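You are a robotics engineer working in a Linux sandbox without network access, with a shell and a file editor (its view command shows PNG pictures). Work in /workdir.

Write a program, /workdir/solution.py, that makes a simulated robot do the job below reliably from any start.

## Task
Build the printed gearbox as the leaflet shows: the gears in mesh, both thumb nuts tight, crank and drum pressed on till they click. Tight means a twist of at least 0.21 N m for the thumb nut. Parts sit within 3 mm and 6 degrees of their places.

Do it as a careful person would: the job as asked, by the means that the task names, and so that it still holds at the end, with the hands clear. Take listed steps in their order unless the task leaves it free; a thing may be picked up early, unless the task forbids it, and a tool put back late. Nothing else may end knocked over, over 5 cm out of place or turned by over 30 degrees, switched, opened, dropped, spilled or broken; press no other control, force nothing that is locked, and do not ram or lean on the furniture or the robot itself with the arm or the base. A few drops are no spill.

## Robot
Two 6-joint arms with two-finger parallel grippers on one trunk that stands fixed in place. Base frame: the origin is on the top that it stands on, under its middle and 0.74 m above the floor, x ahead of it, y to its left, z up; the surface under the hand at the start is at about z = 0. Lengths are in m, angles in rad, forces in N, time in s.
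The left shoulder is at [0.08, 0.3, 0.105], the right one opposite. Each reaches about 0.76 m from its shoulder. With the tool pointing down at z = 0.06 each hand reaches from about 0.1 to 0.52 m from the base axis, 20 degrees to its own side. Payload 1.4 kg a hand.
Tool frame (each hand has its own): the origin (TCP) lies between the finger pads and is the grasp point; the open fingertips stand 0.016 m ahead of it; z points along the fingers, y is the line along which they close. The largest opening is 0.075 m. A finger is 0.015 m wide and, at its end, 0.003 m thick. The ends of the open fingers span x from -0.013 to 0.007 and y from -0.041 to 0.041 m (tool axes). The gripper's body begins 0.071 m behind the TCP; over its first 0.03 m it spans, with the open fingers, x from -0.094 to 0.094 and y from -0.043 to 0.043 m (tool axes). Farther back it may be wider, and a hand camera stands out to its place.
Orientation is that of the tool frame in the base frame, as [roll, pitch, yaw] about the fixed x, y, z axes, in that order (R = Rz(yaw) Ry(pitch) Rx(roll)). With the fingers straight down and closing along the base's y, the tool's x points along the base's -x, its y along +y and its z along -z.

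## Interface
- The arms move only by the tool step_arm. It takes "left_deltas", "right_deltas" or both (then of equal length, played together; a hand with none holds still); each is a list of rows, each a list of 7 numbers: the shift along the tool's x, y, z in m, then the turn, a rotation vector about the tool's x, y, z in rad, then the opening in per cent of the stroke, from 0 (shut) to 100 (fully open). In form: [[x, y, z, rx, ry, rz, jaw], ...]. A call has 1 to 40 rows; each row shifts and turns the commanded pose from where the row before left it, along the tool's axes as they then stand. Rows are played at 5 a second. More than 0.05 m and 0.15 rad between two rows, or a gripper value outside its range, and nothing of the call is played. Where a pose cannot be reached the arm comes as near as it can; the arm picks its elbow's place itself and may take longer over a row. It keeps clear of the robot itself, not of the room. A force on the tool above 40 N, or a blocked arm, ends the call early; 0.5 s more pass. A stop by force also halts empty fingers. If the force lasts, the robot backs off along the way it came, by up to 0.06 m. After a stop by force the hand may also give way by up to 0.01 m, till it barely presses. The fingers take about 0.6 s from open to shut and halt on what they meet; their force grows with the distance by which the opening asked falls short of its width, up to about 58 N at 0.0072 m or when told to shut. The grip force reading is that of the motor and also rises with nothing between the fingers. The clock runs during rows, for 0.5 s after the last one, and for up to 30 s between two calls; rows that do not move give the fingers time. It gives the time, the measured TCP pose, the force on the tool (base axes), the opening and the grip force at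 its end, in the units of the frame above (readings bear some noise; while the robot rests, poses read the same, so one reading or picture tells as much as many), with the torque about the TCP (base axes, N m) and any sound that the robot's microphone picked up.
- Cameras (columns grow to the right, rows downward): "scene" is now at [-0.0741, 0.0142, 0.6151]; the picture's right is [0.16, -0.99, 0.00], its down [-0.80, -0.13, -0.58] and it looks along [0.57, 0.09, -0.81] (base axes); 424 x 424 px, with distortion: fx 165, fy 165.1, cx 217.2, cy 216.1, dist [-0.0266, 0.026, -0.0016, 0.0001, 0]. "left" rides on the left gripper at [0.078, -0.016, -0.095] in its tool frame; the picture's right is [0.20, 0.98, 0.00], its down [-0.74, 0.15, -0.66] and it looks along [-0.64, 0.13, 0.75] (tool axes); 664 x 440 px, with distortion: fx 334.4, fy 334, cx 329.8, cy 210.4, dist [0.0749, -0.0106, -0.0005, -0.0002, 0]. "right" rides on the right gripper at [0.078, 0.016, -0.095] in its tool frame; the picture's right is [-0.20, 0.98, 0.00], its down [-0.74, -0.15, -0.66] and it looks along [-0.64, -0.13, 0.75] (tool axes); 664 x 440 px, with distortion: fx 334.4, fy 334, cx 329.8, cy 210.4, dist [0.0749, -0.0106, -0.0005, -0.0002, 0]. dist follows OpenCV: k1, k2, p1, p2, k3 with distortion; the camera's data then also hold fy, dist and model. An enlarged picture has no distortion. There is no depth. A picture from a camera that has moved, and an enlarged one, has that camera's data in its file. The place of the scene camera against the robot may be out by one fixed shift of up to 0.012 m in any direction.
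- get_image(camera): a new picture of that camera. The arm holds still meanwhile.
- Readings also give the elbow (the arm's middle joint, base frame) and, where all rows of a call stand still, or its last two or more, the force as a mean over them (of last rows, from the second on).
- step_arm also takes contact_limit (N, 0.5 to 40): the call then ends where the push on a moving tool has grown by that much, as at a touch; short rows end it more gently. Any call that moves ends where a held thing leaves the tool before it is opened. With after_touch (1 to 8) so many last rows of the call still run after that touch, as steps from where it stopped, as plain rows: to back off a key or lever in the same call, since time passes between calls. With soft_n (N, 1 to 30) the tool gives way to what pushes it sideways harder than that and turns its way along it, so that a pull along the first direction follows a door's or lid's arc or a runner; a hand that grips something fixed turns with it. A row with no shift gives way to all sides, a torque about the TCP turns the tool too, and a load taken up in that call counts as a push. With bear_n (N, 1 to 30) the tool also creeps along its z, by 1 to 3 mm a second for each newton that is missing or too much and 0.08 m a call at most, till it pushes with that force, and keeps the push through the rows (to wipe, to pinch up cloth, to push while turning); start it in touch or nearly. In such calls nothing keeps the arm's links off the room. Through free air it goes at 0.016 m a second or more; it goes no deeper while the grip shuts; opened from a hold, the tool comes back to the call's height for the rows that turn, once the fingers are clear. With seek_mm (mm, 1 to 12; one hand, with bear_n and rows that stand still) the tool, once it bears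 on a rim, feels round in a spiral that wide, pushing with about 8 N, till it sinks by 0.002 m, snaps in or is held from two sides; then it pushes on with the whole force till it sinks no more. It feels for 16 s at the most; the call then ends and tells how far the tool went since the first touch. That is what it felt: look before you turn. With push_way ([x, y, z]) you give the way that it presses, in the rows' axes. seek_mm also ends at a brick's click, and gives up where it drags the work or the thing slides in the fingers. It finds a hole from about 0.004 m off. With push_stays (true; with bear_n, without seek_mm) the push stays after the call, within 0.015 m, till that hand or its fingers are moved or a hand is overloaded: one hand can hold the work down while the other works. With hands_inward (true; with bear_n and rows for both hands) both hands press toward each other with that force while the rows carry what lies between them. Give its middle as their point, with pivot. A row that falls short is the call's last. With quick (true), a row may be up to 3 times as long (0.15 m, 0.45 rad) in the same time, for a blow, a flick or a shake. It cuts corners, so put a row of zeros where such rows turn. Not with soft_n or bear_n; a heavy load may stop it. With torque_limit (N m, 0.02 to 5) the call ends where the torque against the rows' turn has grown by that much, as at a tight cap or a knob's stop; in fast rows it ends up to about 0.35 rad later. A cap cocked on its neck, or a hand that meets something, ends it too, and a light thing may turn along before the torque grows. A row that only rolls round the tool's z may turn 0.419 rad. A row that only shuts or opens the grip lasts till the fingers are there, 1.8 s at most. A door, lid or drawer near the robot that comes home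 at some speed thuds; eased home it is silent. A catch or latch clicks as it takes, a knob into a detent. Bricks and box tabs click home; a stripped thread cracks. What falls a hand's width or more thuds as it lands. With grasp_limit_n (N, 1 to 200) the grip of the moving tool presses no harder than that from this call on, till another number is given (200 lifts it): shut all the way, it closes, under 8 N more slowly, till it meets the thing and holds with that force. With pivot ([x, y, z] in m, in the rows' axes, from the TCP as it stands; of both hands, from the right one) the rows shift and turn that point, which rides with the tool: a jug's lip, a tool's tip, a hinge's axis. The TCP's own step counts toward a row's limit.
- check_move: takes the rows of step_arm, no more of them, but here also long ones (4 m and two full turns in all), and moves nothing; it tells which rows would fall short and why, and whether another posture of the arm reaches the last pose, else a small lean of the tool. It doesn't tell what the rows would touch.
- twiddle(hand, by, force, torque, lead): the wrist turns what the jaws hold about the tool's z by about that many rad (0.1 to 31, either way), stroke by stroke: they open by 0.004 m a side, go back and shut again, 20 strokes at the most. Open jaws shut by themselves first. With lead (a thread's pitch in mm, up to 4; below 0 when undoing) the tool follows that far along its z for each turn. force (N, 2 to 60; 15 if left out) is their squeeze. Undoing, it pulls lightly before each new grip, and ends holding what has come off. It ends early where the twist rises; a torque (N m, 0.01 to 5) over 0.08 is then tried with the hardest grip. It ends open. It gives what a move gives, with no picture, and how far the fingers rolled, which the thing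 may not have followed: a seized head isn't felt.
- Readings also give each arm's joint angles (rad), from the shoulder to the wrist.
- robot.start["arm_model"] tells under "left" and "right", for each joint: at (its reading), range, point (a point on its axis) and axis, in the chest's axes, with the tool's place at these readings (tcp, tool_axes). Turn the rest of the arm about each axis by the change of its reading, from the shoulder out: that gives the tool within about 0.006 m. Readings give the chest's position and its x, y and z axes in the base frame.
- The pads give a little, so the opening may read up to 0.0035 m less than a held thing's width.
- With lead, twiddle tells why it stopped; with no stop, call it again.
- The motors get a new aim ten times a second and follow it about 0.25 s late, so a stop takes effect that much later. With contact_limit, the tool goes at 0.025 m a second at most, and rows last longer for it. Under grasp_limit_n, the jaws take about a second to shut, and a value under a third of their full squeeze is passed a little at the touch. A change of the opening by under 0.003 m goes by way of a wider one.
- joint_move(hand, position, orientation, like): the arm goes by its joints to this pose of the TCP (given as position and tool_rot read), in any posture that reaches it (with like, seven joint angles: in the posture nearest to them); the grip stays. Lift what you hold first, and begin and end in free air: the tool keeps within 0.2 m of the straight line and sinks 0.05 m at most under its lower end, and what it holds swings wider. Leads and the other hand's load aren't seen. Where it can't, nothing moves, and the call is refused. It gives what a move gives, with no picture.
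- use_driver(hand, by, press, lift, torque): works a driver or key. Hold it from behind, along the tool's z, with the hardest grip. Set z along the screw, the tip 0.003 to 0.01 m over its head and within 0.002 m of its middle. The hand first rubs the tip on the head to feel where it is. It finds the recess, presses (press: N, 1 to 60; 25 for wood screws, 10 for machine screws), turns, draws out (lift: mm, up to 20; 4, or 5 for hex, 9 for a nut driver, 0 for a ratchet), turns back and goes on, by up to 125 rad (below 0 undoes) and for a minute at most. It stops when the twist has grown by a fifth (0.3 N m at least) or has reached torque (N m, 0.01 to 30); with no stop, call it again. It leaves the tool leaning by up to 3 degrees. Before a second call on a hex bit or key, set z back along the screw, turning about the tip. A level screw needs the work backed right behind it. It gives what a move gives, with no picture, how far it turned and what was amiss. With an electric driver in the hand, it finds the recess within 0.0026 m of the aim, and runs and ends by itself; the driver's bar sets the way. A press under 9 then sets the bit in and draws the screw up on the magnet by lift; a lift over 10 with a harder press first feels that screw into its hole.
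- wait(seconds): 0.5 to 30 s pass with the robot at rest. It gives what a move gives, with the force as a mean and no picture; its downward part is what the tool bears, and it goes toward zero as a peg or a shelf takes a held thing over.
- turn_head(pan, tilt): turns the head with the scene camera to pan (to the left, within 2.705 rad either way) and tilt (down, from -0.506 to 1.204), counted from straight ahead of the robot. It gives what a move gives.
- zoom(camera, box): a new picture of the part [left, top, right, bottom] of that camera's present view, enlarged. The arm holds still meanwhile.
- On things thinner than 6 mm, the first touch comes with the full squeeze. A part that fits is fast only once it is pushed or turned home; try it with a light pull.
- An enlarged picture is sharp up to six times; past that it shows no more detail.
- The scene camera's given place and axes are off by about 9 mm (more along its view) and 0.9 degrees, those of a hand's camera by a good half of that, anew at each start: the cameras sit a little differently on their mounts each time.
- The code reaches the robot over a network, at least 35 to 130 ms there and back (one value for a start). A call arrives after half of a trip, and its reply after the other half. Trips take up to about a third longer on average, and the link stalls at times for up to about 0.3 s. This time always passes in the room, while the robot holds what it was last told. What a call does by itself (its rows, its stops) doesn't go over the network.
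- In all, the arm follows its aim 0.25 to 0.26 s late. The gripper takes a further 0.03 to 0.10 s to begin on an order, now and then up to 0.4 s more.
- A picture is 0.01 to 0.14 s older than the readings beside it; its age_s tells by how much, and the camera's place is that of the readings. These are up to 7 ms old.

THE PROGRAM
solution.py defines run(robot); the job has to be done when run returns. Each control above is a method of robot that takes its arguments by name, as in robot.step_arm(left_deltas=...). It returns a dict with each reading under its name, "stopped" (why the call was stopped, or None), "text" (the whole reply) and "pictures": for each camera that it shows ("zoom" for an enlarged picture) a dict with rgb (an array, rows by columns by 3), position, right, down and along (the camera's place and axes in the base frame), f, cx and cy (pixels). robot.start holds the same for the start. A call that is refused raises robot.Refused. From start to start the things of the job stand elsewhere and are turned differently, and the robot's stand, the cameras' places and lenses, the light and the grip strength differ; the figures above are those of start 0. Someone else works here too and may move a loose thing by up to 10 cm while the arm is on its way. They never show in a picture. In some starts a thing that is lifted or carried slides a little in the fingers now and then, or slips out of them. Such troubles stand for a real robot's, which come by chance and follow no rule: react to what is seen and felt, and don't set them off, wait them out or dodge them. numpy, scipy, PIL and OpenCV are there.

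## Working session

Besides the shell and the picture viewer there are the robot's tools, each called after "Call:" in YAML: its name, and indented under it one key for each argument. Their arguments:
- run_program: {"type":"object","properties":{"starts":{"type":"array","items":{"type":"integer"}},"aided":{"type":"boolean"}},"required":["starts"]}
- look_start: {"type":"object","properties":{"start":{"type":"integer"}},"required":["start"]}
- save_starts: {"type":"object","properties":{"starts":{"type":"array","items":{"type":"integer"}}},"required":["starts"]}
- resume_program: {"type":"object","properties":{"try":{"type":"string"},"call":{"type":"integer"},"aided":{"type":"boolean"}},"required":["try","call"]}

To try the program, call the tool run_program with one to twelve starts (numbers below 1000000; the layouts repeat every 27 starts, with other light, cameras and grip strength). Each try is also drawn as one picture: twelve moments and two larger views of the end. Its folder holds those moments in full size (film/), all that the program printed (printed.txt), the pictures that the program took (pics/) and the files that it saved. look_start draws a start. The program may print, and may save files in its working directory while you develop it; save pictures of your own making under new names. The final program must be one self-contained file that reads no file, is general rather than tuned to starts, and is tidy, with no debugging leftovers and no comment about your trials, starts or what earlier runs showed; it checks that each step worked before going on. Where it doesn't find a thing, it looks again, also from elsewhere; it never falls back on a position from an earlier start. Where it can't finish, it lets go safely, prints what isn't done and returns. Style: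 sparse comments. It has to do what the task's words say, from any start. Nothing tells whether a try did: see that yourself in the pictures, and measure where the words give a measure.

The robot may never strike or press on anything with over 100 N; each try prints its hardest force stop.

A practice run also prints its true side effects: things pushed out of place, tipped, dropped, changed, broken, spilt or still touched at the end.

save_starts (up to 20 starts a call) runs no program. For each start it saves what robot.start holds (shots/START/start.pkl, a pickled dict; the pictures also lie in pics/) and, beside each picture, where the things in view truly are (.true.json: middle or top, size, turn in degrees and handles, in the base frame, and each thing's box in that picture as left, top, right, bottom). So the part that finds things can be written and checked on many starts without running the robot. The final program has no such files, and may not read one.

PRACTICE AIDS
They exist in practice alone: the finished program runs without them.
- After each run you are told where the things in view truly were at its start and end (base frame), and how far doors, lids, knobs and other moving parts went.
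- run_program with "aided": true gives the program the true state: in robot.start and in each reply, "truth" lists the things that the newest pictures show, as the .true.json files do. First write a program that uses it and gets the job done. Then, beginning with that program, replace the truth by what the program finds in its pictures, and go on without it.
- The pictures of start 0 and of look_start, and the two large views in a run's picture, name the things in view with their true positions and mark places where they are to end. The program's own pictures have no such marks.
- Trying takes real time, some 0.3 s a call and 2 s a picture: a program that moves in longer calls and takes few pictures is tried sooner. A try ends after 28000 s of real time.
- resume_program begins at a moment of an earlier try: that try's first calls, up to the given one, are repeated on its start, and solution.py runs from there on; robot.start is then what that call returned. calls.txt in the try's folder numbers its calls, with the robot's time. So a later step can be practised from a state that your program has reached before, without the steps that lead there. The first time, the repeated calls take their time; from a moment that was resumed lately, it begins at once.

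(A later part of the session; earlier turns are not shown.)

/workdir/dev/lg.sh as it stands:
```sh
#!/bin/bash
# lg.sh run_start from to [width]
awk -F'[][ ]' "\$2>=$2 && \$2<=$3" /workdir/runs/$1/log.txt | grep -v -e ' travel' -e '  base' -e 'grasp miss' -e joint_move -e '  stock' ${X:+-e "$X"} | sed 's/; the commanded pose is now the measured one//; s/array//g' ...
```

Call:
run_program:
  starts: [124,125,126,127,128,129,130,131,132,133,134,135]
  aided: false

```text
start 124: the program ran to its end; ended at 1861 s after 915 calls; force stops 0; side effects: none; picture: runs/045_start124/film.png
truly, at the start (base frame, m): gearbox base middle [0.338, 0.229, 0.033], turned -91.0 degrees; pillar middle [0.19, 0.199, 0.017], turned -113.0 degrees; pillar middle [0.43, 0.016, 0.017], turned -116.0 degrees; pillar middle [0.302, 0.061, 0.017], turned -129.0 degrees; pillar middle [0.258, 0.109, 0.017], turned 92.0 degrees; short spacer middle [0.351, 0.057, 0.006], turned -107.0 degrees; short spacer middle [0.072, 0.034, 0.006], turned -128.0 degrees; long spacer middle [0.178, 0.243, 0.011], turned -27.0 degrees; double gear middle [0.394, 0.542, 0.011], turned -35.0 degrees; input pinion middle [0.496, 0.208, 0.028], turned 111.0 degrees; output gear middle [0.332, 0.419, 0.017], turned -12.0 degrees; gearbox cover middle [0.43, 0.235, 0.004], turned -90.0 degrees; thumb nut middle [0.344, -0.01, 0.007], turned -24.0 degrees; thumb nut middle [0.496, 0.113, 0.007], turned 51.0 degrees; crank middle [0.153, 0.594, 0.015], turned -58.0 degrees; winding drum middle [0.483, 0.466, 0.009], turned -176.0 degrees
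truly, at the end (base frame, m): gearbox base middle [0.338, 0.228, 0.033], turned -91.0 degrees; pillar middle [0.323, 0.333, 0.029], turned -137.0 degrees; pillar middle [0.32, 0.124, 0.029], turned -128.0 degrees; double gear middle [0.338, 0.21, 0.034], turned -26.0 degrees; double gear middle [0.339, 0.248, 0.023], turned -46.0 degrees; input pinion middle [0.339, 0.286, 0.04], turned 78.0 degrees; output gear middle [0.337, 0.171, 0.051], turned -51.0 degrees; gearbox cover middle [0.338, 0.229, 0.05], turned -91.0 degrees; thumb nut middle [0.323, 0.334, 0.061], turned -27.0 degrees; thumb nut middle [0.353, 0.123, 0.061], turned 80.0 degrees; crank middle [0.339, 0.274, 0.073], turned -91.0 degrees; winding drum middle [0.337, 0.171, 0.067], turned 101.0 degrees; print head stand middle [0.315, -0.275, 0.026], turned -90.0 degrees; new hot end middle [0.305, -0.13, 0.007], turned -90.0 degrees; clamp nut middle [0.445, -0.32, 0.007], turned -90.0 degrees; cooling fan middle [0.445, -0.25, 0.005], turned -90.0 degrees
Setback: the double gear slipped out of the fingers.
Setback: the double gear slipped out of the fingers.
Setback: the pillar slipped out of the fingers.
The thumb nut is tight at 0.49 N m.
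The thumb nut is tight at 0.57 N m.
The crank has clicked.
The winding drum has clicked.
The gearbox is built.

start 125: the program ran to its end; ended at 484 s after 231 calls; force stops 0; side effects: none; picture: runs/045_start125/film.png
truly, at the start (base frame, m): gearbox base middle [0.333, 0.082, 0.033], turned -77.0 degrees; pillar middle [0.221, -0.034, 0.017], turned -51.0 degrees; pillar middle [0.189, -0.094, 0.017], turned 14.0 degrees; pillar middle [0.311, -0.204, 0.017], turned 101.0 degrees; pillar middle [0.224, -0.188, 0.017], turned 123.0 degrees; short spacer middle [0.321, -0.154, 0.006], turned -93.0 degrees; short spacer middle [0.151, 0.035, 0.006], turned -155.0 degrees; long spacer middle [0.123, -0.165, 0.011], turned -51.0 degrees; double gear middle [0.163, 0.137, 0.011], turned -171.0 degrees; double gear middle [0.169, 0.224, 0.011], turned 140.0 degrees; input pinion middle [0.205, 0.357, 0.028], turned -63.0 degrees; output gear middle [0.31, 0.273, 0.017], turned 55.0 degrees; gearbox cover middle [0.528, -0.152, 0.004], turned 24.0 degrees; thumb nut middle [0.369, -0.159, 0.007], turned 13.0 degrees; thumb nut middle [0.268, -0.116, 0.007], turned 113.0 degrees; crank middle [0.472, 0.304, 0.015], turned 63.0 degrees
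truly, at the end (base frame, m): gearbox base middle [0.333, 0.082, 0.033], turned -77.0 degrees; pillar middle [0.221, -0.034, 0.017], turned -51.0 degrees; pillar middle [0.189, -0.094, 0.017], turned 14.0 degrees; pillar middle [0.311, -0.204, 0.017], turned 101.0 degrees; pillar middle [0.224, -0.188, 0.017], turned 123.0 degrees; short spacer middle [0.321, -0.154, 0.006], turned -93.0 degrees; short spacer middle [0.337, 0.063, 0.018], turned -67.0 degrees; long spacer middle [0.345, 0.026, 0.023], turned -38.0 degrees; double gear middle [0.163, 0.137, 0.011], turned -171.0 degrees; double gear middle [0.169, 0.224, 0.011], turned 140.0 degrees; input pinion middle [0.131, 0.307, 0.028], turned -63.0 degrees; output gear middle [0.31, 0.273, 0.017], turned 55.0 degrees; gearbox cover middle [0.528, -0.152, 0.004], turned 24.0 degrees; thumb nut middle [0.369, -0.159, 0.007], turned 13.0 degrees; thumb nut middle [0.268, -0.116, 0.007], turned 113.0 degrees; crank middle [0.472, 0.304, 0.015], turned 63.0 degrees
Setback: the input pinion is not where it was.
Given up: there is no free way. Not done: input pinion on A, double gear on B, double gear on C, short spacer on B, output gear on D, pillar on threaded 1, pillar on plain 1, pillar on plain 2, pillar on threaded 2, cover on posts, thumb nut on threaded 1, thumb nut on threaded 2, crank on A, winding drum on D

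start 126: the program ran to its end; ended at 1495 s after 840 calls; force stops 0; side effects: none; picture: runs/045_start126/film.png
truly, at the start (base frame, m): gearbox base middle [0.282, -0.03, 0.033], turned 96.0 degrees; pillar middle [0.567, -0.147, 0.017], turned -31.0 degrees; pillar middle [0.228, -0.267, 0.017], turned -148.0 degrees; pillar middle [0.263, -0.207, 0.017], turned 86.0 degrees; pillar middle [0.423, -0.271, 0.017], turned -19.0 degrees; short spacer middle [0.386, -0.205, 0.006], turned 174.0 degrees; short spacer middle [0.353, -0.259, 0.006], turned -50.0 degrees; long spacer middle [0.493, -0.193, 0.011], turned 56.0 degrees; double gear middle [0.188, 0.199, 0.011], turned 5.0 degrees; double gear middle [0.385, 0.245, 0.011], turned -60.0 degrees; input pinion middle [0.483, 0.278, 0.028], turned 111.0 degrees; output gear middle [0.255, 0.303, 0.017], turned -95.0 degrees; gearbox cover middle [0.446, 0.021, 0.004], turned 97.0 degrees; thumb nut middle [0.13, 0.077, 0.007], turned -99.0 degrees; thumb nut middle [0.491, -0.14, 0.007], turned 40.0 degrees; crank middle [0.171, -0.006, 0.015], turned -126.0 degrees
truly, at the end (base frame, m): gearbox base middle [0.282, -0.03, 0.033], turned 96.0 degrees; pillar middle [0.254, 0.073, 0.029], turned 176.0 degrees; pillar middle [0.277, -0.136, 0.029], turned 7.0 degrees; double gear middle [0.285, -0.049, 0.023], turned 13.0 degrees; double gear middle [0.28, -0.011, 0.034], turned -132.0 degrees; input pinion middle [0.289, -0.087, 0.04], turned 85.0 degrees; output gear middle [0.276, 0.027, 0.051], turned 174.0 degrees; gearbox cover middle [0.282, -0.03, 0.05], turned 96.0 degrees; thumb nut middle [0.311, -0.132, 0.061], turned -131.0 degrees; thumb nut middle [0.254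, 0.073, 0.061], turned 48.0 degrees; crank middle [0.288, -0.074, 0.073], turned 96.0 degrees; winding drum middle [0.276, 0.027, 0.067], turned 147.0 degrees; new hot end middle [0.305, -0.33, 0.007], turned -90.0 degrees; print head stand middle [0.315, -0.475, 0.026], turned -90.0 degrees; burnt hot end middle [0.435, -0.365, 0.007], turned -90.0 degrees
Setback: the long spacer slipped out of the fingers.
Setback: the output gear slipped out of the fingers.
Setback: the pillar slipped out of the fingers.
Setback: the pillar is not where it was.
The thumb nut is tight at 0.57 N m.
Setback: the thumb nut slipped out of the fingers.
The thumb nut is tight at 0.47 N m.
The crank has clicked.
The winding drum has clicked.
The gearbox is built.

start 127: the program ran to its end; ended at 1555 s after 813 calls; force stops 0; side effects: none; picture: runs/045_start127/film.png
truly, at the start (base frame, m): gearbox base middle [0.327, 0.226, 0.033], turned -94.0 degrees; pillar middle [0.105, 0.021, 0.017], turned 159.0 degrees; pillar middle [0.484, 0.057, 0.017], turned -116.0 degrees; pillar middle [0.229, 0.103, 0.017], turned 93.0 degrees; pillar middle [0.263, -0.062, 0.017], turned -24.0 degrees; long spacer middle [0.504, 0.15, 0.011], turned -99.0 degrees; double gear middle [0.113, 0.489, 0.011], turned -177.0 degrees; double gear middle [0.195, 0.227, 0.011], turned 144.0 degrees; input pinion middle [0.4, 0.392, 0.028], turned 67.0 degrees; output gear middle [0.305, 0.435, 0.017], turned -32.0 degrees; gearbox cover middle [0.447, 0.216, 0.004], turned -90.0 degrees; thumb nut middle [0.537, 0.042, 0.007], turned -160.0 degrees; thumb nut middle [0.317, -0.003, 0.007], turned -132.0 degrees; crank middle [0.471, 0.597, 0.015], turned 35.0 degrees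; winding drum middle [0.372, 0.557, 0.009], turned -126.0 degrees; clamp nut middle [0.445, -0.32, 0.007], turned -90.0 degrees
truly, at the end (base frame, m): gearbox base middle [0.327, 0.226, 0.033], turned -94.0 degrees; pillar middle [0.303, 0.123, 0.029], turned -31.0 degrees; pillar middle [0.317, 0.332, 0.029], turned 14.0 degrees; long spacer middle [0.323, 0.169, 0.023], turned 25.0 degrees; double gear middle [0.329, 0.245, 0.023], turned -134.0 degrees; double gear middle [0.326, 0.207, 0.034], turned 107.0 degrees; input pinion middle [0.331, 0.283, 0.04], turned -11.0 degrees; output gear middle [0.323, 0.169, 0.051], turned -15.0 degrees; gearbox cover middle [0.327, 0.225, 0.05], turned 86.0 degrees; thumb nut middle [0.337, 0.12, 0.061], turned 7.0 degrees; thumb nut middle [0.318, 0.332, 0.061], turned -162.0 degrees; crank middle [0.33, 0.271, 0.073], turned -95.0 degrees; winding drum middle [0.323, 0.169, 0.067], turned -76.0 degrees; print head stand middle [0.315, -0.275, 0.026], turned -90.0 degrees; clamp nut middle [0.445, -0.32, 0.007], turned -90.0 degrees; new hot end middle [0.305, -0.13, 0.007], turned -90.0 degrees
Setback: the base is not where it was.
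Setback: the double gear slipped out of the fingers.
Setback: the pillar slipped out of the fingers.
Setback: the cover slipped out of the fingers.
The thumb nut is tight at 0.48 N m.
The thumb nut is tight at 0.56 N m.
The crank has clicked.
The winding drum has clicked.
The gearbox is built.

start 128: the program ran to its end; ended at 1537 s after 886 calls; force stops 0; side effects: none; picture: runs/045_start128/film.png
truly, at the start (base frame, m): gearbox base middle [0.323, 0.22, 0.033], turned -83.0 degrees; pillar middle [0.411, 0.044, 0.017], turned 177.0 degrees; pillar middle [0.222, 0.232, 0.017], turned -12.0 degrees; pillar middle [0.235, 0.189, 0.017], turned 71.0 degrees; pillar middle [0.382, -0.024, 0.017], turned 46.0 degrees; short spacer middle [0.568, 0.135, 0.006], turned -116.0 degrees; short spacer middle [0.117, 0.073, 0.006], turned 65.0 degrees; long spacer middle [0.494, 0.209, 0.011], turned 11.0 degrees; double gear middle [0.202, 0.083, 0.011], turned -62.0 degrees; input pinion middle [0.375, 0.413, 0.028], turned 121.0 degrees; output gear middle [0.415, 0.513, 0.017], turned 120.0 degrees; gearbox cover middle [0.431, 0.216, 0.004], turned -90.0 degrees; thumb nut middle [0.496, 0.274, 0.007], turned 134.0 degrees; thumb nut middle [0.087, -0.027, 0.007], turned 37.0 degrees; winding drum middle [0.189, 0.305, 0.009], turned 81.0 degrees; clamp nut middle [0.445, -0.32, 0.007], turned -90.0 degrees
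truly, at the end (base frame, m): gearbox base middle [0.323, 0.22, 0.033], turned -83.0 degrees; pillar middle [0.293, 0.321, 0.029], turned -155.0 degrees; pillar middle [0.32, 0.113, 0.029], turned 97.0 degrees; short spacer middle [0.32, 0.238, 0.04], turned -40.0 degrees; long spacer middle [0.33, 0.163, 0.023], turned 31.0 degrees; double gear middle [0.325, 0.201, 0.034], turned -65.0 degrees; double gear middle [0.321, 0.238, 0.023], turned 126.0 degrees; input pinion middle [0.316, 0.276, 0.04], turned 81.0 degrees; output gear middle [0.33, 0.163, 0.051], turned 124.0 degrees; gearbox cover middle [0.323, 0.219, 0.05], turned -83.0 degrees; thumb nut middle [0.353, 0.118, 0.061], turned -81.0 degrees; thumb nut middle [0.293, 0.322, 0.061], turned 22.0 degrees; crank middle [0.319, 0.264, 0.073], turned -75.0 degrees; winding drum middle [0.33, 0.163, 0.067], turned 109.0 degrees; print head stand middle [0.315, -0.275, 0.026], turned -90.0 degrees; clamp nut middle [0.445, -0.32, 0.007], turned -90.0 degrees
Setback: the pillar slipped out of the fingers.
Setback: the thumb nut slipped out of the fingers.
The thumb nut is tight at 0.56 N m.
The thumb nut is tight at 0.60 N m.
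The crank has clicked.
Setback: the winding drum slipped out of the fingers.
Setback: the winding drum does not click.
The winding drum has clicked.
The gearbox is built.

start 129: the program ran to its end; ended at 1399 s after 799 calls; force stops 0; side effects: none; picture: runs/045_start129/film.png
truly, at the start (base frame, m): gearbox base middle [0.268, 0.056, 0.033], turned -91.0 degrees; pillar middle [0.169, -0.045, 0.017], turned -115.0 degrees; pillar middle [0.266, -0.206, 0.017], turned 67.0 degrees; pillar middle [0.556, -0.131, 0.017], turned 33.0 degrees; pillar middle [0.49, -0.099, 0.017], turned 23.0 degrees; short spacer middle [0.354, -0.136, 0.006], turned 150.0 degrees; short spacer middle [0.172, 0.088, 0.006], turned 122.0 degrees; long spacer middle [0.21, -0.209, 0.011], turned -66.0 degrees; double gear middle [0.286, 0.31, 0.011], turned -107.0 degrees; double gear middle [0.127, 0.176, 0.011], turned 118.0 degrees; input pinion middle [0.244, 0.237, 0.028], turned -55.0 degrees; output gear middle [0.2, 0.326, 0.017], turned -69.0 degrees; gearbox cover middle [0.39, 0.137, 0.004], turned -84.0 degrees; thumb nut middle [0.195, -0.257, 0.007], turned 48.0 degrees; thumb nut middle [0.149, 0.02, 0.007], turned 136.0 degrees; crank middle [0.315, 0.382, 0.015], turned -14.0 degrees
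truly, at the end (base frame, m): gearbox base middle [0.268, 0.056, 0.033], turned -91.0 degrees; pillar middle [0.253, 0.162, 0.029], turned -85.0 degrees; pillar middle [0.249, -0.049, 0.029], turned -100.0 degrees; double gear middle [0.268, 0.075, 0.023], turned 167.0 degrees; double gear middle [0.267, 0.038, 0.034], turned 68.0 degrees; input pinion middle [0.269, 0.114, 0.04], turned -103.0 degrees; output gear middle [0.267, 0.0, 0.051], turned 27.0 degrees; gearbox cover middle [0.268, 0.057, 0.05], turned -91.0 degrees; thumb nut middle [0.283, -0.049, 0.061], turned 105.0 degrees; thumb nut middle [0.253, 0.162, 0.061], turned 174.0 degrees; crank middle [0.269, 0.101, 0.073], turned -91.0 degrees; winding drum middle [0.267, 0.0, 0.067], turned 7.0 degrees; new hot end middle [0.255, -0.33, 0.007], turned -90.0 degrees; burnt hot end middle [0.385, -0.365, 0.007], turned -90.0 degrees; print head stand middle [0.265, -0.475, 0.026], turned -90.0 degrees; cooling fan middle [0.395, -0.45, 0.005], turned -90.0 degrees
Setback: the long spacer slipped out of the fingers.
Setback: the pillar slipped out of the fingers.
The thumb nut is tight at 0.58 N m.
The thumb nut is tight at 0.50 N m.
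Setback: the crank slipped out of the fingers.
The crank has clicked.
The winding drum has clicked.
The gearbox is built.

start 130: the program ran to its end; ended at 1674 s after 981 calls; force stops 0; side effects: none; picture: runs/045_start130/film.png
truly, at the start (base frame, m): gearbox base middle [0.277, 0.009, 0.033], turned -90.0 degrees; pillar middle [0.451, -0.034, 0.017], turned 46.0 degrees; pillar middle [0.374, -0.263, 0.017], turned -149.0 degrees; pillar middle [0.354, -0.196, 0.017], turned 175.0 degrees; pillar middle [0.201, 0.108, 0.017], turned 153.0 degrees; short spacer middle [0.143, -0.154, 0.006], turned -138.0 degrees; long spacer middle [0.289, -0.274, 0.011], turned -51.0 degrees; double gear middle [0.114, 0.084, 0.011], turned -135.0 degrees; double gear middle [0.244, 0.342, 0.011], turned -42.0 degrees; input pinion middle [0.214, 0.264, 0.028], turned -38.0 degrees; output gear middle [0.378, 0.272, 0.017], turned -13.0 degrees; gearbox cover middle [0.374, 0.032, 0.004], turned -86.0 degrees; thumb nut middle [0.183, -0.018, 0.007], turned 103.0 degrees; thumb nut middle [0.065, -0.076, 0.007], turned -180.0 degrees; crank middle [0.237, 0.21, 0.015], turned 166.0 degrees; winding drum middle [0.339, 0.362, 0.009], turned -53.0 degrees
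truly, at the end (base frame, m): gearbox base middle [0.278, 0.009, 0.033], turned -89.0 degrees; pillar middle [0.262, -0.096, 0.029], turned -8.0 degrees; pillar middle [0.26, 0.114, 0.029], turned 81.0 degrees; double gear middle [0.277, -0.01, 0.034], turned 147.0 degrees; double gear middle [0.277, 0.028, 0.023], turned -93.0 degrees; input pinion middle [0.277, 0.066, 0.04], turned -9.0 degrees; output gear middle [0.278, -0.048, 0.051], turned 99.0 degrees; gearbox cover middle [0.277, 0.009, 0.05], turned -90.0 degrees; thumb nut middle [0.295, -0.096, 0.061], turned -18.0 degrees; thumb nut middle [0.26, 0.114, 0.061], turned -66.0 degrees; crank middle [0.277, 0.054, 0.073], turned -91.0 degrees; winding drum middle [0.278, -0.048, 0.067], turned 1.0 degrees; new hot end middle [0.255, -0.33, 0.007], turned -90.0 degrees; burnt hot end middle [0.385, -0.365, 0.007], turned -90.0 degrees; print head stand middle [0.265, -0.475, 0.026], turned -90.0 degrees; cooling fan middle [0.395, -0.45, 0.005], turned -90.0 degrees
Setback: the double gear is not where it was.
Setback: the output gear slipped out of the fingers.
Setback: the pillar slipped out of the fingers.
Setback: the thumb nut slipped out of the fingers.
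Setback: the thumb nut slipped out of the fingers.
Setback: the fingers missed the thumb nut.
The thumb nut is tight at 0.52 N m.
The thumb nut is tight at 0.50 N m.
The crank has clicked.
The winding drum has clicked.
The gearbox is built.

start 131: the program ran to its end; ended at 1368 s after 774 calls; force stops 0; side effects: none; picture: runs/045_start131/film.png
truly, at the start (base frame, m): gearbox base middle [0.306, 0.003, 0.033], turned -81.0 degrees; pillar middle [0.366, -0.18, 0.017], turned -159.0 degrees; pillar middle [0.318, -0.201, 0.017], turned 99.0 degrees; pillar middle [0.494, 0.033, 0.017], turned -145.0 degrees; pillar middle [0.172, -0.185, 0.017], turned -130.0 degrees; long spacer middle [0.272, -0.157, 0.011], turned 150.0 degrees; double gear middle [0.232, 0.198, 0.011], turned 2.0 degrees; double gear middle [0.25, 0.306, 0.011], turned -10.0 degrees; input pinion middle [0.519, -0.095, 0.028], turned 152.0 degrees; output gear middle [0.425, 0.188, 0.017], turned -29.0 degrees; gearbox cover middle [0.422, 0.016, 0.004], turned -87.0 degrees; thumb nut middle [0.133, -0.005, 0.007], turned 82.0 degrees; thumb nut middle [0.39, -0.242, 0.007], turned 60.0 degrees; crank middle [0.379, 0.282, 0.015], turned -62.0 degrees; winding drum middle [0.34, 0.357, 0.009], turned 78.0 degrees; burnt hot end middle [0.435, -0.365, 0.007], turned -90.0 degrees
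truly, at the end (base frame, m): gearbox base middle [0.306, 0.003, 0.033], turned -81.0 degrees; pillar middle [0.305, -0.103, 0.029], turned 37.0 degrees; pillar middle [0.273, 0.105, 0.029], turned -128.0 degrees; double gear middle [0.309, -0.015, 0.034], turned -48.0 degrees; double gear middle [0.303, 0.022, 0.023], turned -111.0 degrees; input pinion middle [0.297, 0.06, 0.04], turned 123.0 degrees; output gear middle [0.315, -0.053, 0.051], turned -8.0 degrees; gearbox cover middle [0.306, 0.003, 0.05], turned -81.0 degrees; thumb nut middle [0.273, 0.105, 0.061], turned 105.0 degrees; thumb nut middle [0.339, -0.098, 0.061], turned 74.0 degrees; crank middle [0.299, 0.048, 0.073], turned -81.0 degrees; winding drum middle [0.315, -0.053, 0.067], turned -70.0 degrees; new hot end middle [0.305, -0.33, 0.007], turned -90.0 degrees; burnt hot end middle [0.435, -0.365, 0.007], turned -90.0 degrees; print head stand middle [0.315, -0.475, 0.026], turned -90.0 degrees; cooling fan middle [0.445, -0.45, 0.005], turned -90.0 degrees
Setback: the short spacer slipped out of the fingers.
Setback: the input pinion slipped out of the fingers.
Setback: the pillar slipped out of the fingers.
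The thumb nut is tight at 0.49 N m.
The thumb nut is tight at 0.48 N m.
The crank has clicked.
The winding drum has clicked.
The gearbox is built.

start 132: the program ran to its end; ended at 1700 s after 980 calls; force stops 0; side effects: none; picture: runs/045_start132/film.png
truly, at the start (base frame, m): gearbox base middle [0.332, -0.018, 0.033], turned -86.0 degrees; pillar middle [0.394, -0.188, 0.017], turned 161.0 degrees; pillar middle [0.421, 0.208, 0.017], turned 44.0 degrees; pillar middle [0.586, -0.093, 0.017], turned -158.0 degrees; pillar middle [0.325, -0.241, 0.017], turned -44.0 degrees; short spacer middle [0.447, -0.253, 0.006], turned 103.0 degrees; long spacer middle [0.237, 0.033, 0.011], turned -81.0 degrees; double gear middle [0.284, 0.198, 0.011], turned -111.0 degrees; double gear middle [0.364, 0.32, 0.011], turned -36.0 degrees; input pinion middle [0.486, 0.248, 0.028], turned 5.0 degrees; output gear middle [0.111, 0.125, 0.017], turned 120.0 degrees; gearbox cover middle [0.43, 0.035, 0.004], turned -90.0 degrees; thumb nut middle [0.234, 0.116, 0.007], turned -158.0 degrees; thumb nut middle [0.391, -0.271, 0.007], turned 60.0 degrees; crank middle [0.278, 0.337, 0.015], turned 72.0 degrees; winding drum middle [0.366, 0.403, 0.009], turned -141.0 degrees
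truly, at the end (base frame, m): gearbox base middle [0.332, -0.018, 0.033], turned -86.0 degrees; pillar middle [0.322, -0.124, 0.029], turned -127.0 degrees; pillar middle [0.308, 0.086, 0.029], turned -10.0 degrees; double gear middle [0.331, 0.001, 0.023], turned -136.0 degrees; double gear middle [0.334, -0.037, 0.034], turned -97.0 degrees; input pinion middle [0.328, 0.039, 0.04], turned -56.0 degrees; output gear middle [0.336, -0.075, 0.051], turned 135.0 degrees; gearbox cover middle [0.332, -0.018, 0.05], turned -86.0 degrees; thumb nut middle [0.308, 0.085, 0.061], turned 151.0 degrees; thumb nut middle [0.356, -0.122, 0.061], turned 91.0 degrees; crank middle [0.329, 0.027, 0.073], turned -85.0 degrees; winding drum middle [0.336, -0.075, 0.067], turned 90.0 degrees; new hot end middle [0.305, -0.33, 0.007], turned -90.0 degrees; burnt hot end middle [0.435, -0.365, 0.007], turned -90.0 degrees; print head stand middle [0.315, -0.475, 0.026], turned -90.0 degrees
Setback: the short spacer slipped out of the fingers.
Setback: the input pinion slipped out of the fingers.
Setback: the input pinion does not go on.
Setback: the input pinion was not well held.
Setback: the pillar slipped out of the fingers.
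The thumb nut is tight at 0.46 N m.
The thumb nut is tight at 0.46 N m.
The crank has clicked.
The winding drum has clicked.
The gearbox is built.

start 133: the program ran to its end; ended at 2028 s after 1119 calls; force stops 0; side effects: none; picture: runs/045_start133/film.png
truly, at the start (base frame, m): gearbox base middle [0.32, 0.08, 0.033], turned -87.0 degrees; pillar middle [0.084, -0.12, 0.017], turned -18.0 degrees; pillar middle [0.377, -0.107, 0.017], turned 125.0 degrees; pillar middle [0.474, -0.206, 0.017], turned -28.0 degrees; pillar middle [0.288, -0.233, 0.017], turned 98.0 degrees; short spacer middle [0.107, -0.187, 0.006], turned 102.0 degrees; short spacer middle [0.329, -0.151, 0.006], turned -19.0 degrees; long spacer middle [0.174, -0.143, 0.011], turned 34.0 degrees; double gear middle [0.372, 0.323, 0.011], turned 78.0 degrees; double gear middle [0.1, 0.155, 0.011], turned 145.0 degrees; input pinion middle [0.443, -0.113, 0.028], turned -61.0 degrees; output gear middle [0.196, -0.046, 0.017], turned -172.0 degrees; gearbox cover middle [0.425, 0.05, 0.004], turned -89.0 degrees; thumb nut middle [0.588, -0.095, 0.007], turned -87.0 degrees; thumb nut middle [0.273, -0.142, 0.007], turned -160.0 degrees; crank middle [0.264, 0.349, 0.015], turned 61.0 degrees
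truly, at the end (base frame, m): gearbox base middle [0.32, 0.08, 0.033], turned -86.0 degrees; pillar middle [0.296, 0.183, 0.029], turned -50.0 degrees; pillar middle [0.31, -0.026, 0.029], turned 59.0 degrees; double gear middle [0.318, 0.099, 0.023], turned -18.0 degrees; double gear middle [0.321, 0.061, 0.034], turned 117.0 degrees; input pinion middle [0.316, 0.137, 0.04], turned -156.0 degrees; output gear middle [0.324, 0.023, 0.051], turned -172.0 degrees; gearbox cover middle [0.32, 0.08, 0.05], turned -86.0 degrees; thumb nut middle [0.344, -0.024, 0.061], turned -164.0 degrees; thumb nut middle [0.296, 0.183, 0.061], turned -162.0 degrees; crank middle [0.317, 0.125, 0.073], turned -85.0 degrees; winding drum middle [0.324, 0.023, 0.067], turned -131.0 degrees; new hot end middle [0.305, -0.33, 0.007], turned -90.0 degrees; burnt hot end middle [0.435, -0.365, 0.007], turned -90.0 degrees; print head stand middle [0.315, -0.475, 0.026], turned -90.0 degrees
Setback: the short spacer slipped out of the fingers.
Setback: the pillar slipped out of the fingers.
Setback: no pillar is in reach.
Setback: no pillar is in reach.
Setback: no pillar is in reach.
Setback: no pillar is in reach.
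Setback: no pillar is in reach.
Setback: no pillar is in reach.
Setback: no pillar is in reach.
The thumb nut is tight at 0.49 N m.
The thumb nut is tight at 0.54 N m.
The crank has clicked.
Setback: the winding drum slipped out of the fingers.
Setback: the winding drum does not click.
The winding drum has clicked.
The gearbox is built.

start 134: the program ran to its end; ended at 1628 s after 902 calls; force stops 0; side effects: none; picture: runs/045_start134/film.png
truly, at the start (base frame, m): gearbox base middle [0.298, 0.065, 0.033], turned -89.0 degrees; pillar middle [0.209, 0.142, 0.017], turned 60.0 degrees; pillar middle [0.497, -0.17, 0.017], turned 32.0 degrees; pillar middle [0.233, -0.091, 0.017], turned 165.0 degrees; pillar middle [0.277, -0.155, 0.017], turned 153.0 degrees; short spacer middle [0.072, -0.084, 0.006], turned 156.0 degrees; long spacer middle [0.538, -0.103, 0.011], turned -8.0 degrees; double gear middle [0.18, 0.287, 0.011], turned 21.0 degrees; double gear middle [0.315, 0.351, 0.011], turned -64.0 degrees; input pinion middle [0.497, 0.103, 0.028], turned -7.0 degrees; output gear middle [0.423, 0.191, 0.017], turned 54.0 degrees; gearbox cover middle [0.408, 0.012, 0.004], turned -85.0 degrees; thumb nut middle [0.296, -0.11, 0.007], turned 2.0 degrees; thumb nut middle [0.484, -0.043, 0.007], turned -138.0 degrees; crank middle [0.459, 0.298, 0.015], turned -72.0 degrees; winding drum middle [0.334, 0.266, 0.009], turned 85.0 degrees
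truly, at the end (base frame, m): gearbox base middle [0.298, 0.065, 0.033], turned -89.0 degrees; pillar middle [0.283, -0.04, 0.029], turned 103.0 degrees; pillar middle [0.28, 0.17, 0.029], turned -165.0 degrees; double gear middle [0.298, 0.046, 0.034], turned -161.0 degrees; double gear middle [0.297, 0.084, 0.023], turned -124.0 degrees; input pinion middle [0.297, 0.122, 0.04], turned -54.0 degrees; output gear middle [0.298, 0.008, 0.051], turned 73.0 degrees; gearbox cover middle [0.298, 0.065, 0.05], turned -89.0 degrees; thumb nut middle [0.28, 0.17, 0.061], turned 18.0 degrees; thumb nut middle [0.316, -0.04, 0.061], turned -124.0 degrees; crank middle [0.297, 0.11, 0.073], turned -90.0 degrees; winding drum middle [0.298, 0.008, 0.067], turned 76.0 degrees; new hot end middle [0.305, -0.33, 0.007], turned -90.0 degrees; print head stand middle [0.315, -0.475, 0.026], turned -90.0 degrees; burnt hot end middle [0.435, -0.365, 0.007], turned -90.0 degrees
Setback: the short spacer slipped out of the fingers.
Setback: the pillar slipped out of the fingers.
Setback: the thumb nut is not where it was.
Setback: the thumb nut slipped out of the fingers.
Setback: the fingers missed the thumb nut.
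Setback: the thumb nut is not where it was.
The thumb nut is tight at 0.50 N m.
The thumb nut is tight at 0.53 N m.
The crank has clicked.
The winding drum has clicked.
The gearbox is built.

start 135: the program ran to its end; ended at 1354 s after 766 calls; force stops 0; side effects: none; picture: runs/045_start135/film.png
truly, at the start (base frame, m): gearbox base middle [0.308, 0.067, 0.033], turned -85.0 degrees; pillar middle [0.174, -0.022, 0.017], turned 95.0 degrees; pillar middle [0.492, -0.255, 0.017], turned 125.0 degrees; pillar middle [0.276, -0.111, 0.017], turned -2.0 degrees; pillar middle [0.343, -0.207, 0.017], turned 146.0 degrees; long spacer middle [0.387, -0.148, 0.011], turned 50.0 degrees; double gear middle [0.205, 0.237, 0.011], turned -8.0 degrees; double gear middle [0.098, 0.067, 0.011], turned 64.0 degrees; output gear middle [0.227, 0.329, 0.017], turned -158.0 degrees; gearbox cover middle [0.43, 0.08, 0.004], turned 81.0 degrees; thumb nut middle [0.568, -0.228, 0.007], turned 61.0 degrees; thumb nut middle [0.523, -0.107, 0.007], turned -130.0 degrees; crank middle [0.281, 0.263, 0.015], turned 4.0 degrees; winding drum middle [0.414, 0.249, 0.009], turned 68.0 degrees; burnt hot end middle [0.435, -0.365, 0.007], turned -90.0 degrees; new hot end middle [0.305, -0.33, 0.007], turned -90.0 degrees
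truly, at the end (base frame, m): gearbox base middle [0.307, 0.067, 0.033], turned -85.0 degrees; pillar middle [0.282, 0.171, 0.029], turned 114.0 degrees; pillar middle [0.299, -0.04, 0.029], turned -129.0 degrees; double gear middle [0.309, 0.048, 0.034], turned -103.0 degrees; double gear middle [0.305, 0.086, 0.023], turned 22.0 degrees; input pinion middle [0.303, 0.124, 0.04], turned -84.0 degrees; output gear middle [0.312, 0.01, 0.051], turned -58.0 degrees; gearbox cover middle [0.307, 0.067, 0.05], turned 95.0 degrees; thumb nut middle [0.282, 0.17, 0.061], turned 36.0 degrees; thumb nut middle [0.333, -0.036, 0.061], turned -97.0 degrees; crank middle [0.304, 0.112, 0.073], turned -84.0 degrees; winding drum middle [0.312, 0.01, 0.067], turned 146.0 degrees; new hot end middle [0.305, -0.33, 0.007], turned -90.0 degrees; print head stand middle [0.315, -0.475, 0.026], turned -90.0 degrees; burnt hot end middle [0.435, -0.365, 0.007], turned -90.0 degrees
Setback: the short spacer slipped out of the fingers.
Setback: the pillar slipped out of the fingers.
Setback: the thumb nut slipped out of the fingers.
The thumb nut is tight at 0.51 N m.
The thumb nut is tight at 0.48 N m.
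The crank has clicked.
The winding drum has clicked.
The gearbox is built.
```

```bash
cd /workdir; X=zzzz dev/lg.sh 045_start125 85 231 190 | head -120
```

```text
[88 152s]   seated short spacer share 0.72 n 83 off [-0.6 -0.1 -1.3 -0.3  0.   0.3] yawsd 2.38 no truth
[88 152s] RECOVERED / mounted short spacer
[88 152s] STEP input pinion A left cost 1.35 tilt 0.00 (16, 26, 0.0) (204.5 354.2 0.0 yaw 8.4 lean 0.0)  
[91 156s]   rival 0.03 0.03 (204.5 355.0 0.0 yaw 19.5 lean 0.1) (205.7 355.0 0.4 yaw 20.6 lean 0.2)
[91 156s]   sight input pinion score 0.00 share 0.03 moved [0.  0.8 0. ] (204.5 355.0 0.0 yaw 19.5 lean 0.1) no truth
[92 156s] TROUBLE Trouble('the input pinion is not where it was') 
[106 162s] INSPECT input pinion [129.6 295.9  15. ] no truth
[109 184s]   patches [(0.1, ([ 1.1, 28.6,  0. ]))]
[113 186s]   patches [(0.3, ([-0.1, -1.5,  0. ]))]
[114 186s]   any input pinion 0.79 [0.8, 0.82] (130.9 306.1 4.6 yaw 80.6 lean 2.1) rivals [(0.78, 1), (0.79, 2), (0.21, 29), (0.25, 56), (0.73, 1), (0.26, 40), (0.29, 47), (0.28, 56), (0.31,
[114 186s] STEP input pinion A left cost 31.64 tilt -10.00 (16, 26, 0.0) (130.9 306.1 4.6 yaw 80.6 lean 0.0)  
[117 201s]   check 17 left hand would fall short: row 17 (row 17: the arm would meet the robot's body; short by 0.011 m and 0.0 rad; no clear posture reaches the last pose from here; it does
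[117 201s] TROUBLE NoWay('there is no free way') 
[117 201s] STEP input pinion A left cost 35.64 tilt -10.00 (16, 26, 0.0) (130.9 306.1 4.6 yaw 80.6 lean 0.0)  
[118 201s]   check 17 left hand would fall short: row 17 (row 17: the arm would meet the robot's body; short by 0.011 m and 0.0 rad; no clear posture reaches the last pose from here; it does
[118 201s] TROUBLE NoWay('there is no free way') 
[118 201s] STEP input pinion A left cost 38.53 tilt -20.00 (16, 26, 0.0) (130.9 306.1 4.6 yaw 80.6 lean 0.0)  
[119 201s]   back out [35.  0.  0.]
[120 209s] TROUBLE NoWay('there is no free way') 
[120 209s] STEP input pinion A left cost 42.07 tilt -10.00 (16, 26, 0.0) (130.9 306.1 4.6 yaw 80.6 lean 0.0)  
[121 209s]   check 17 left hand would fall short: row 17 (row 17: the arm would meet the robot's body; short by 0.011 m and 0.0 rad; no clear posture reaches the last pose from here; it does
[121 209s] TROUBLE NoWay('there is no free way') 
[121 209s] STEP input pinion A left cost 44.96 tilt -20.00 (16, 26, 0.0) (130.9 306.1 4.6 yaw 80.6 lean 0.0)  
[122 209s]   back out [35.  0.  0.]
[123 216s] TROUBLE NoWay('there is no free way') 
[123 216s] STEP input pinion A left cost 48.49 tilt -10.00 (16, 26, 0.0) (130.9 306.1 4.6 yaw 80.6 lean 0.0)  
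[124 216s]   check 17 left hand would fall short: row 17 (row 17: the arm would meet the robot's body; short by 0.011 m and 0.0 rad; no clear posture reaches the last pose from here; it does
[124 216s] TROUBLE NoWay('there is no free way') 
[124 216s] STEP input pinion A left cost 51.39 tilt -20.00 (16, 26, 0.0) (130.9 306.1 4.6 yaw 80.6 lean 0.0)  
[125 216s]   back out [35.  0.  0.]
[126 223s] TROUBLE NoWay('there is no free way') 
[126 223s] STEP input pinion A left cost 54.92 tilt -10.00 (16, 26, 0.0) (130.9 306.1 4.6 yaw 80.6 lean 0.0)  
[127 223s]   check 17 left hand would fall short: row 17 (row 17: the arm would meet the robot's body; short by 0.011 m and 0.0 rad; no clear posture reaches the last pose from here; it does
[127 223s] TROUBLE NoWay('there is no free way') 
[127 223s] STEP input pinion A left cost 57.81 tilt -20.00 (16, 26, 0.0) (130.9 306.1 4.6 yaw 80.6 lean 0.0)  
[128 223s]   back out [35.  0.  0.]
[129 230s] TROUBLE NoWay('there is no free way') 
[129 230s] STEP input pinion A left cost 61.35 tilt -10.00 (16, 26, 0.0) (130.9 306.1 4.6 yaw 80.6 lean 0.0)  
[130 230s]   check 17 left hand would fall short: row 17 (row 17: the arm would meet the robot's body; short by 0.011 m and 0.0 rad; no clear posture reaches the last pose from here; it does
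[130 230s] TROUBLE NoWay('there is no free way') 
[130 230s] STEP input pinion A left cost 64.24 tilt -20.00 (16, 26, 0.0) (130.9 306.1 4.6 yaw 80.6 lean 0.0)  
[131 230s]   back out [35.  0.  0.]
[132 237s] TROUBLE NoWay('there is no free way') 
[132 237s] STEP input pinion A left cost 67.78 tilt -10.00 (16, 26, 0.0) (130.9 306.1 4.6 yaw 80.6 lean 0.0)  
[133 237s]   check 17 left hand would fall short: row 17 (row 17: the arm would meet the robot's body; short by 0.011 m and 0.0 rad; no clear posture reaches the last pose from here; it does
[133 237s] TROUBLE NoWay('there is no free way') 
[133 237s] STEP input pinion A left cost 70.67 tilt -20.00 (16, 26, 0.0) (130.9 306.1 4.6 yaw 80.6 lean 0.0)  
[134 237s]   back out [35.  0.  0.]
[135 244s] TROUBLE NoWay('there is no free way') 
[135 244s] STEP input pinion A left cost 74.21 tilt -10.00 (16, 26, 0.0) (130.9 306.1 4.6 yaw 80.6 lean 0.0)  
[136 244s]   check 17 left hand would fall short: row 17 (row 17: the arm would meet the robot's body; short by 0.011 m and 0.0 rad; no clear posture reaches the last pose from here; it does
[136 244s] TROUBLE NoWay('there is no free way') 
[136 244s] STEP input pinion A left cost 77.10 tilt -20.00 (16, 26, 0.0) (130.9 306.1 4.6 yaw 80.6 lean 0.0)  
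[137 244s]   back out [-35.   0.   0.]
[138 250s] TROUBLE NoWay('there is no free way') 
[138 250s] STEP input pinion A left cost 80.64 tilt -10.00 (16, 26, 0.0) (130.9 306.1 4.6 yaw 80.6 lean 0.0)  
[139 250s]   check 17 left hand would fall short: row 17 (row 17: the arm would meet the robot's body; short by 0.011 m and 0.0 rad; no clear posture reaches the last pose from here; it does
[139 250s] TROUBLE NoWay('there is no free way') 
[139 250s] STEP input pinion A left cost 83.53 tilt -20.00 (16, 26, 0.0) (130.9 306.1 4.6 yaw 80.6 lean 0.0)  
[140 250s]   back out [35.  0.  0.]
[141 257s] TROUBLE NoWay('there is no free way') 
[141 257s] STEP input pinion A left cost 87.07 tilt -10.00 (16, 26, 0.0) (130.9 306.1 4.6 yaw 80.6 lean 0.0)  
[142 257s]   check 17 left hand would fall short: row 17 (row 17: the arm would meet the robot's body; short by 0.011 m and 0.0 rad; no clear posture reaches the last pose from here; it does
[142 257s] TROUBLE NoWay('there is no free way') 
[142 257s] STEP input pinion A left cost 89.96 tilt -20.00 (16, 26, 0.0) (130.9 306.1 4.6 yaw 80.6 lean 0.0)  
[143 257s]   back out [0. 0. 0.]
[144 263s] TROUBLE NoWay('there is no free way') 
[144 263s] STEP input pinion A left cost 93.50 tilt -10.00 (16, 26, 0.0) (130.9 306.1 4.6 yaw 80.6 lean 0.0)  
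[145 263s]   check 17 left hand would fall short: row 17 (row 17: the arm would meet the robot's body; short by 0.01 m and 0.0 rad; no clear posture reaches the last pose from here; it does 
[145 263s] TROUBLE NoWay('there is no free way') 
[145 263s] STEP input pinion A left cost 96.39 tilt -20.00 (16, 26, 0.0) (130.9 306.1 4.6 yaw 80.6 lean 0.0)  
[146 263s]   back out [0. 0. 0.]
[147 269s] TROUBLE NoWay('there is no free way') 
[147 269s] STEP input pinion A left cost 99.93 tilt -10.00 (16, 26, 0.0) (130.9 306.1 4.6 yaw 80.6 lean 0.0)  
[148 269s]   check 17 left hand would fall short: row 17 (row 17: the arm would meet the robot's body; short by 0.01 m and 0.0 rad; no clear posture reaches the last pose from here; it does 
[148 269s] TROUBLE NoWay('there is no free way') 
[148 269s] STEP input pinion A left cost 102.82 tilt -20.00 (16, 26, 0.0) (130.9 306.1 4.6 yaw 80.6 lean 0.0)  
[149 269s]   back out [0. 0. 0.]
[150 275s] TROUBLE NoWay('there is no free way') 
[150 275s] STEP input pinion A left cost 106.36 tilt -10.00 (16, 26, 0.0) (130.9 306.1 4.6 yaw 80.6 lean 0.0)  
[151 275s]   check 17 left hand would fall short: row 17 (row 17: the arm would meet the robot's body; short by 0.011 m and 0.0 rad; no clear posture reaches the last pose from here; it does
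[151 275s] TROUBLE NoWay('there is no free way') 
[151 275s] STEP input pinion A left cost 109.25 tilt -20.00 (16, 26, 0.0) (130.9 306.1 4.6 yaw 80.6 lean 0.0)  
[152 275s]   back out [0. 0. 0.]
[153 281s] TROUBLE NoWay('there is no free way') 
[153 281s] STEP input pinion A left cost 112.78 tilt -10.00 (16, 26, 0.0) (130.9 306.1 4.6 yaw 80.6 lean 0.0)  
[154 281s]   check 17 left hand would fall short: row 17 (row 17: the arm would meet the robot's body; short by 0.011 m and 0.0 rad; no clear posture reaches the last pose from here; it does
[154 281s] TROUBLE NoWay('there is no free way') 
[154 281s] STEP input pinion A left cost 115.68 tilt -20.00 (16, 26, 0.0) (130.9 306.1 4.6 yaw 80.6 lean 0.0)  
[155 281s]   back out [0. 0. 0.]
[156 287s] TROUBLE NoWay('there is no free way') 
[156 287s] STEP input pinion A left cost 119.21 tilt -10.00 (16, 26, 0.0) (130.9 306.1 4.6 yaw 80.6 lean 0.0)  
[157 287s]   check 17 left hand would fall short: row 17 (row 17: the arm would meet the robot's body; short by 0.011 m and 0.0 rad; no clear posture reaches the last pose from here; it does
[157 287s] TROUBLE NoWay('there is no free way') 
[157 287s] STEP input pinion A left cost 122.10 tilt -20.00 (16, 26, 0.0) (130.9 306.1 4.6 yaw 80.6 lean 0.0)  
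[158 287s]   back out [0. 0. 0.]
[159 293s] TROUBLE NoWay('there is no free way') 
[159 293s] STEP input pinion A left cost 125.64 tilt -10.00 (16, 26, 0.0) (130.9 306.1 4.6 yaw 80.6 lean 0.0)  
[160 293s]   check 17 left hand would fall short: row 17 (row 17: the arm would meet the robot's body; short by 0.011 m and 0.0 rad; no clear posture reaches the last pose from here; it does
[160 293s] TROUBLE NoWay('there is no free way') 
[160 293s] STEP input pinion A left cost 128.53 tilt -20.00 (16, 26, 0.0) (130.9 306.1 4.6 yaw 80.6 lean 0.0)  
[161 293s]   back out [0. 0. 0.]
[162 300s] TROUBLE NoWay('there is no free way') 
[162 300s] STEP input pinion A left cost 132.07 tilt -10.00 (16, 26, 0.0) (130.9 306.1 4.6 yaw 80.6 lean 0.0)  
[163 300s]   check 17 left hand would fall short: row 17 (row 17: the arm would meet the robot's body; short by 0.011 m and 0.0 rad; no clear posture reaches the last pose from here; it does
[163 300s] TROUBLE NoWay('there is no free way') 
[163 300s] STEP input pinion A left cost 134.96 tilt -20.00 (16, 26, 0.0) (130.9 306.1 4.6 yaw 80.6 lean 0.0)  
[164 300s]   back out [-35.   0.   0.]
[165 307s] TROUBLE NoWay('there is no free way') 
[165 307s] STEP input pinion A left cost 138.50 tilt -10.00 (16, 26, 0.0) (130.9 306.1 4.6 yaw 80.6 lean 0.0)  
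[166 307s]   check 17 left hand would fall short: row 17 (row 17: the arm would meet the robot's body; short by 0.011 m and 0.0 rad; no clear posture reaches the last pose from here; it does
[166 307s] TROUBLE NoWay('there is no free way') 
[166 307s] STEP input pinion A left cost 141.39 tilt -20.00 (16, 26, 0.0) (130.9 306.1 4.6 yaw 80.6 lean 0.0)  
[167 307s]   back out [35.  0.  0.]
[168 314s] TROUBLE NoWay('there is no free way') 
[168 314s] STEP input pinion A left cost 144.93 tilt -10.00 (16, 26, 0.0) (130.9 306.1 4.6 yaw 80.6 lean 0.0)  
[169 314s]   check 17 left hand would fall short: row 17 (row 17: the arm would meet the robot's body; short by 0.011 m and 0.0 rad; no clear posture reaches the last pose from here; it does
[169 314s] TROUBLE NoWay('there is no free way') 
[169 314s] STEP input pinion A left cost 147.82 tilt -20.00 (16, 26, 0.0) (130.9 306.1 4.6 yaw 80.6 lean 0.0)  
[170 314s]   back out [-35.   0.   0.]
```

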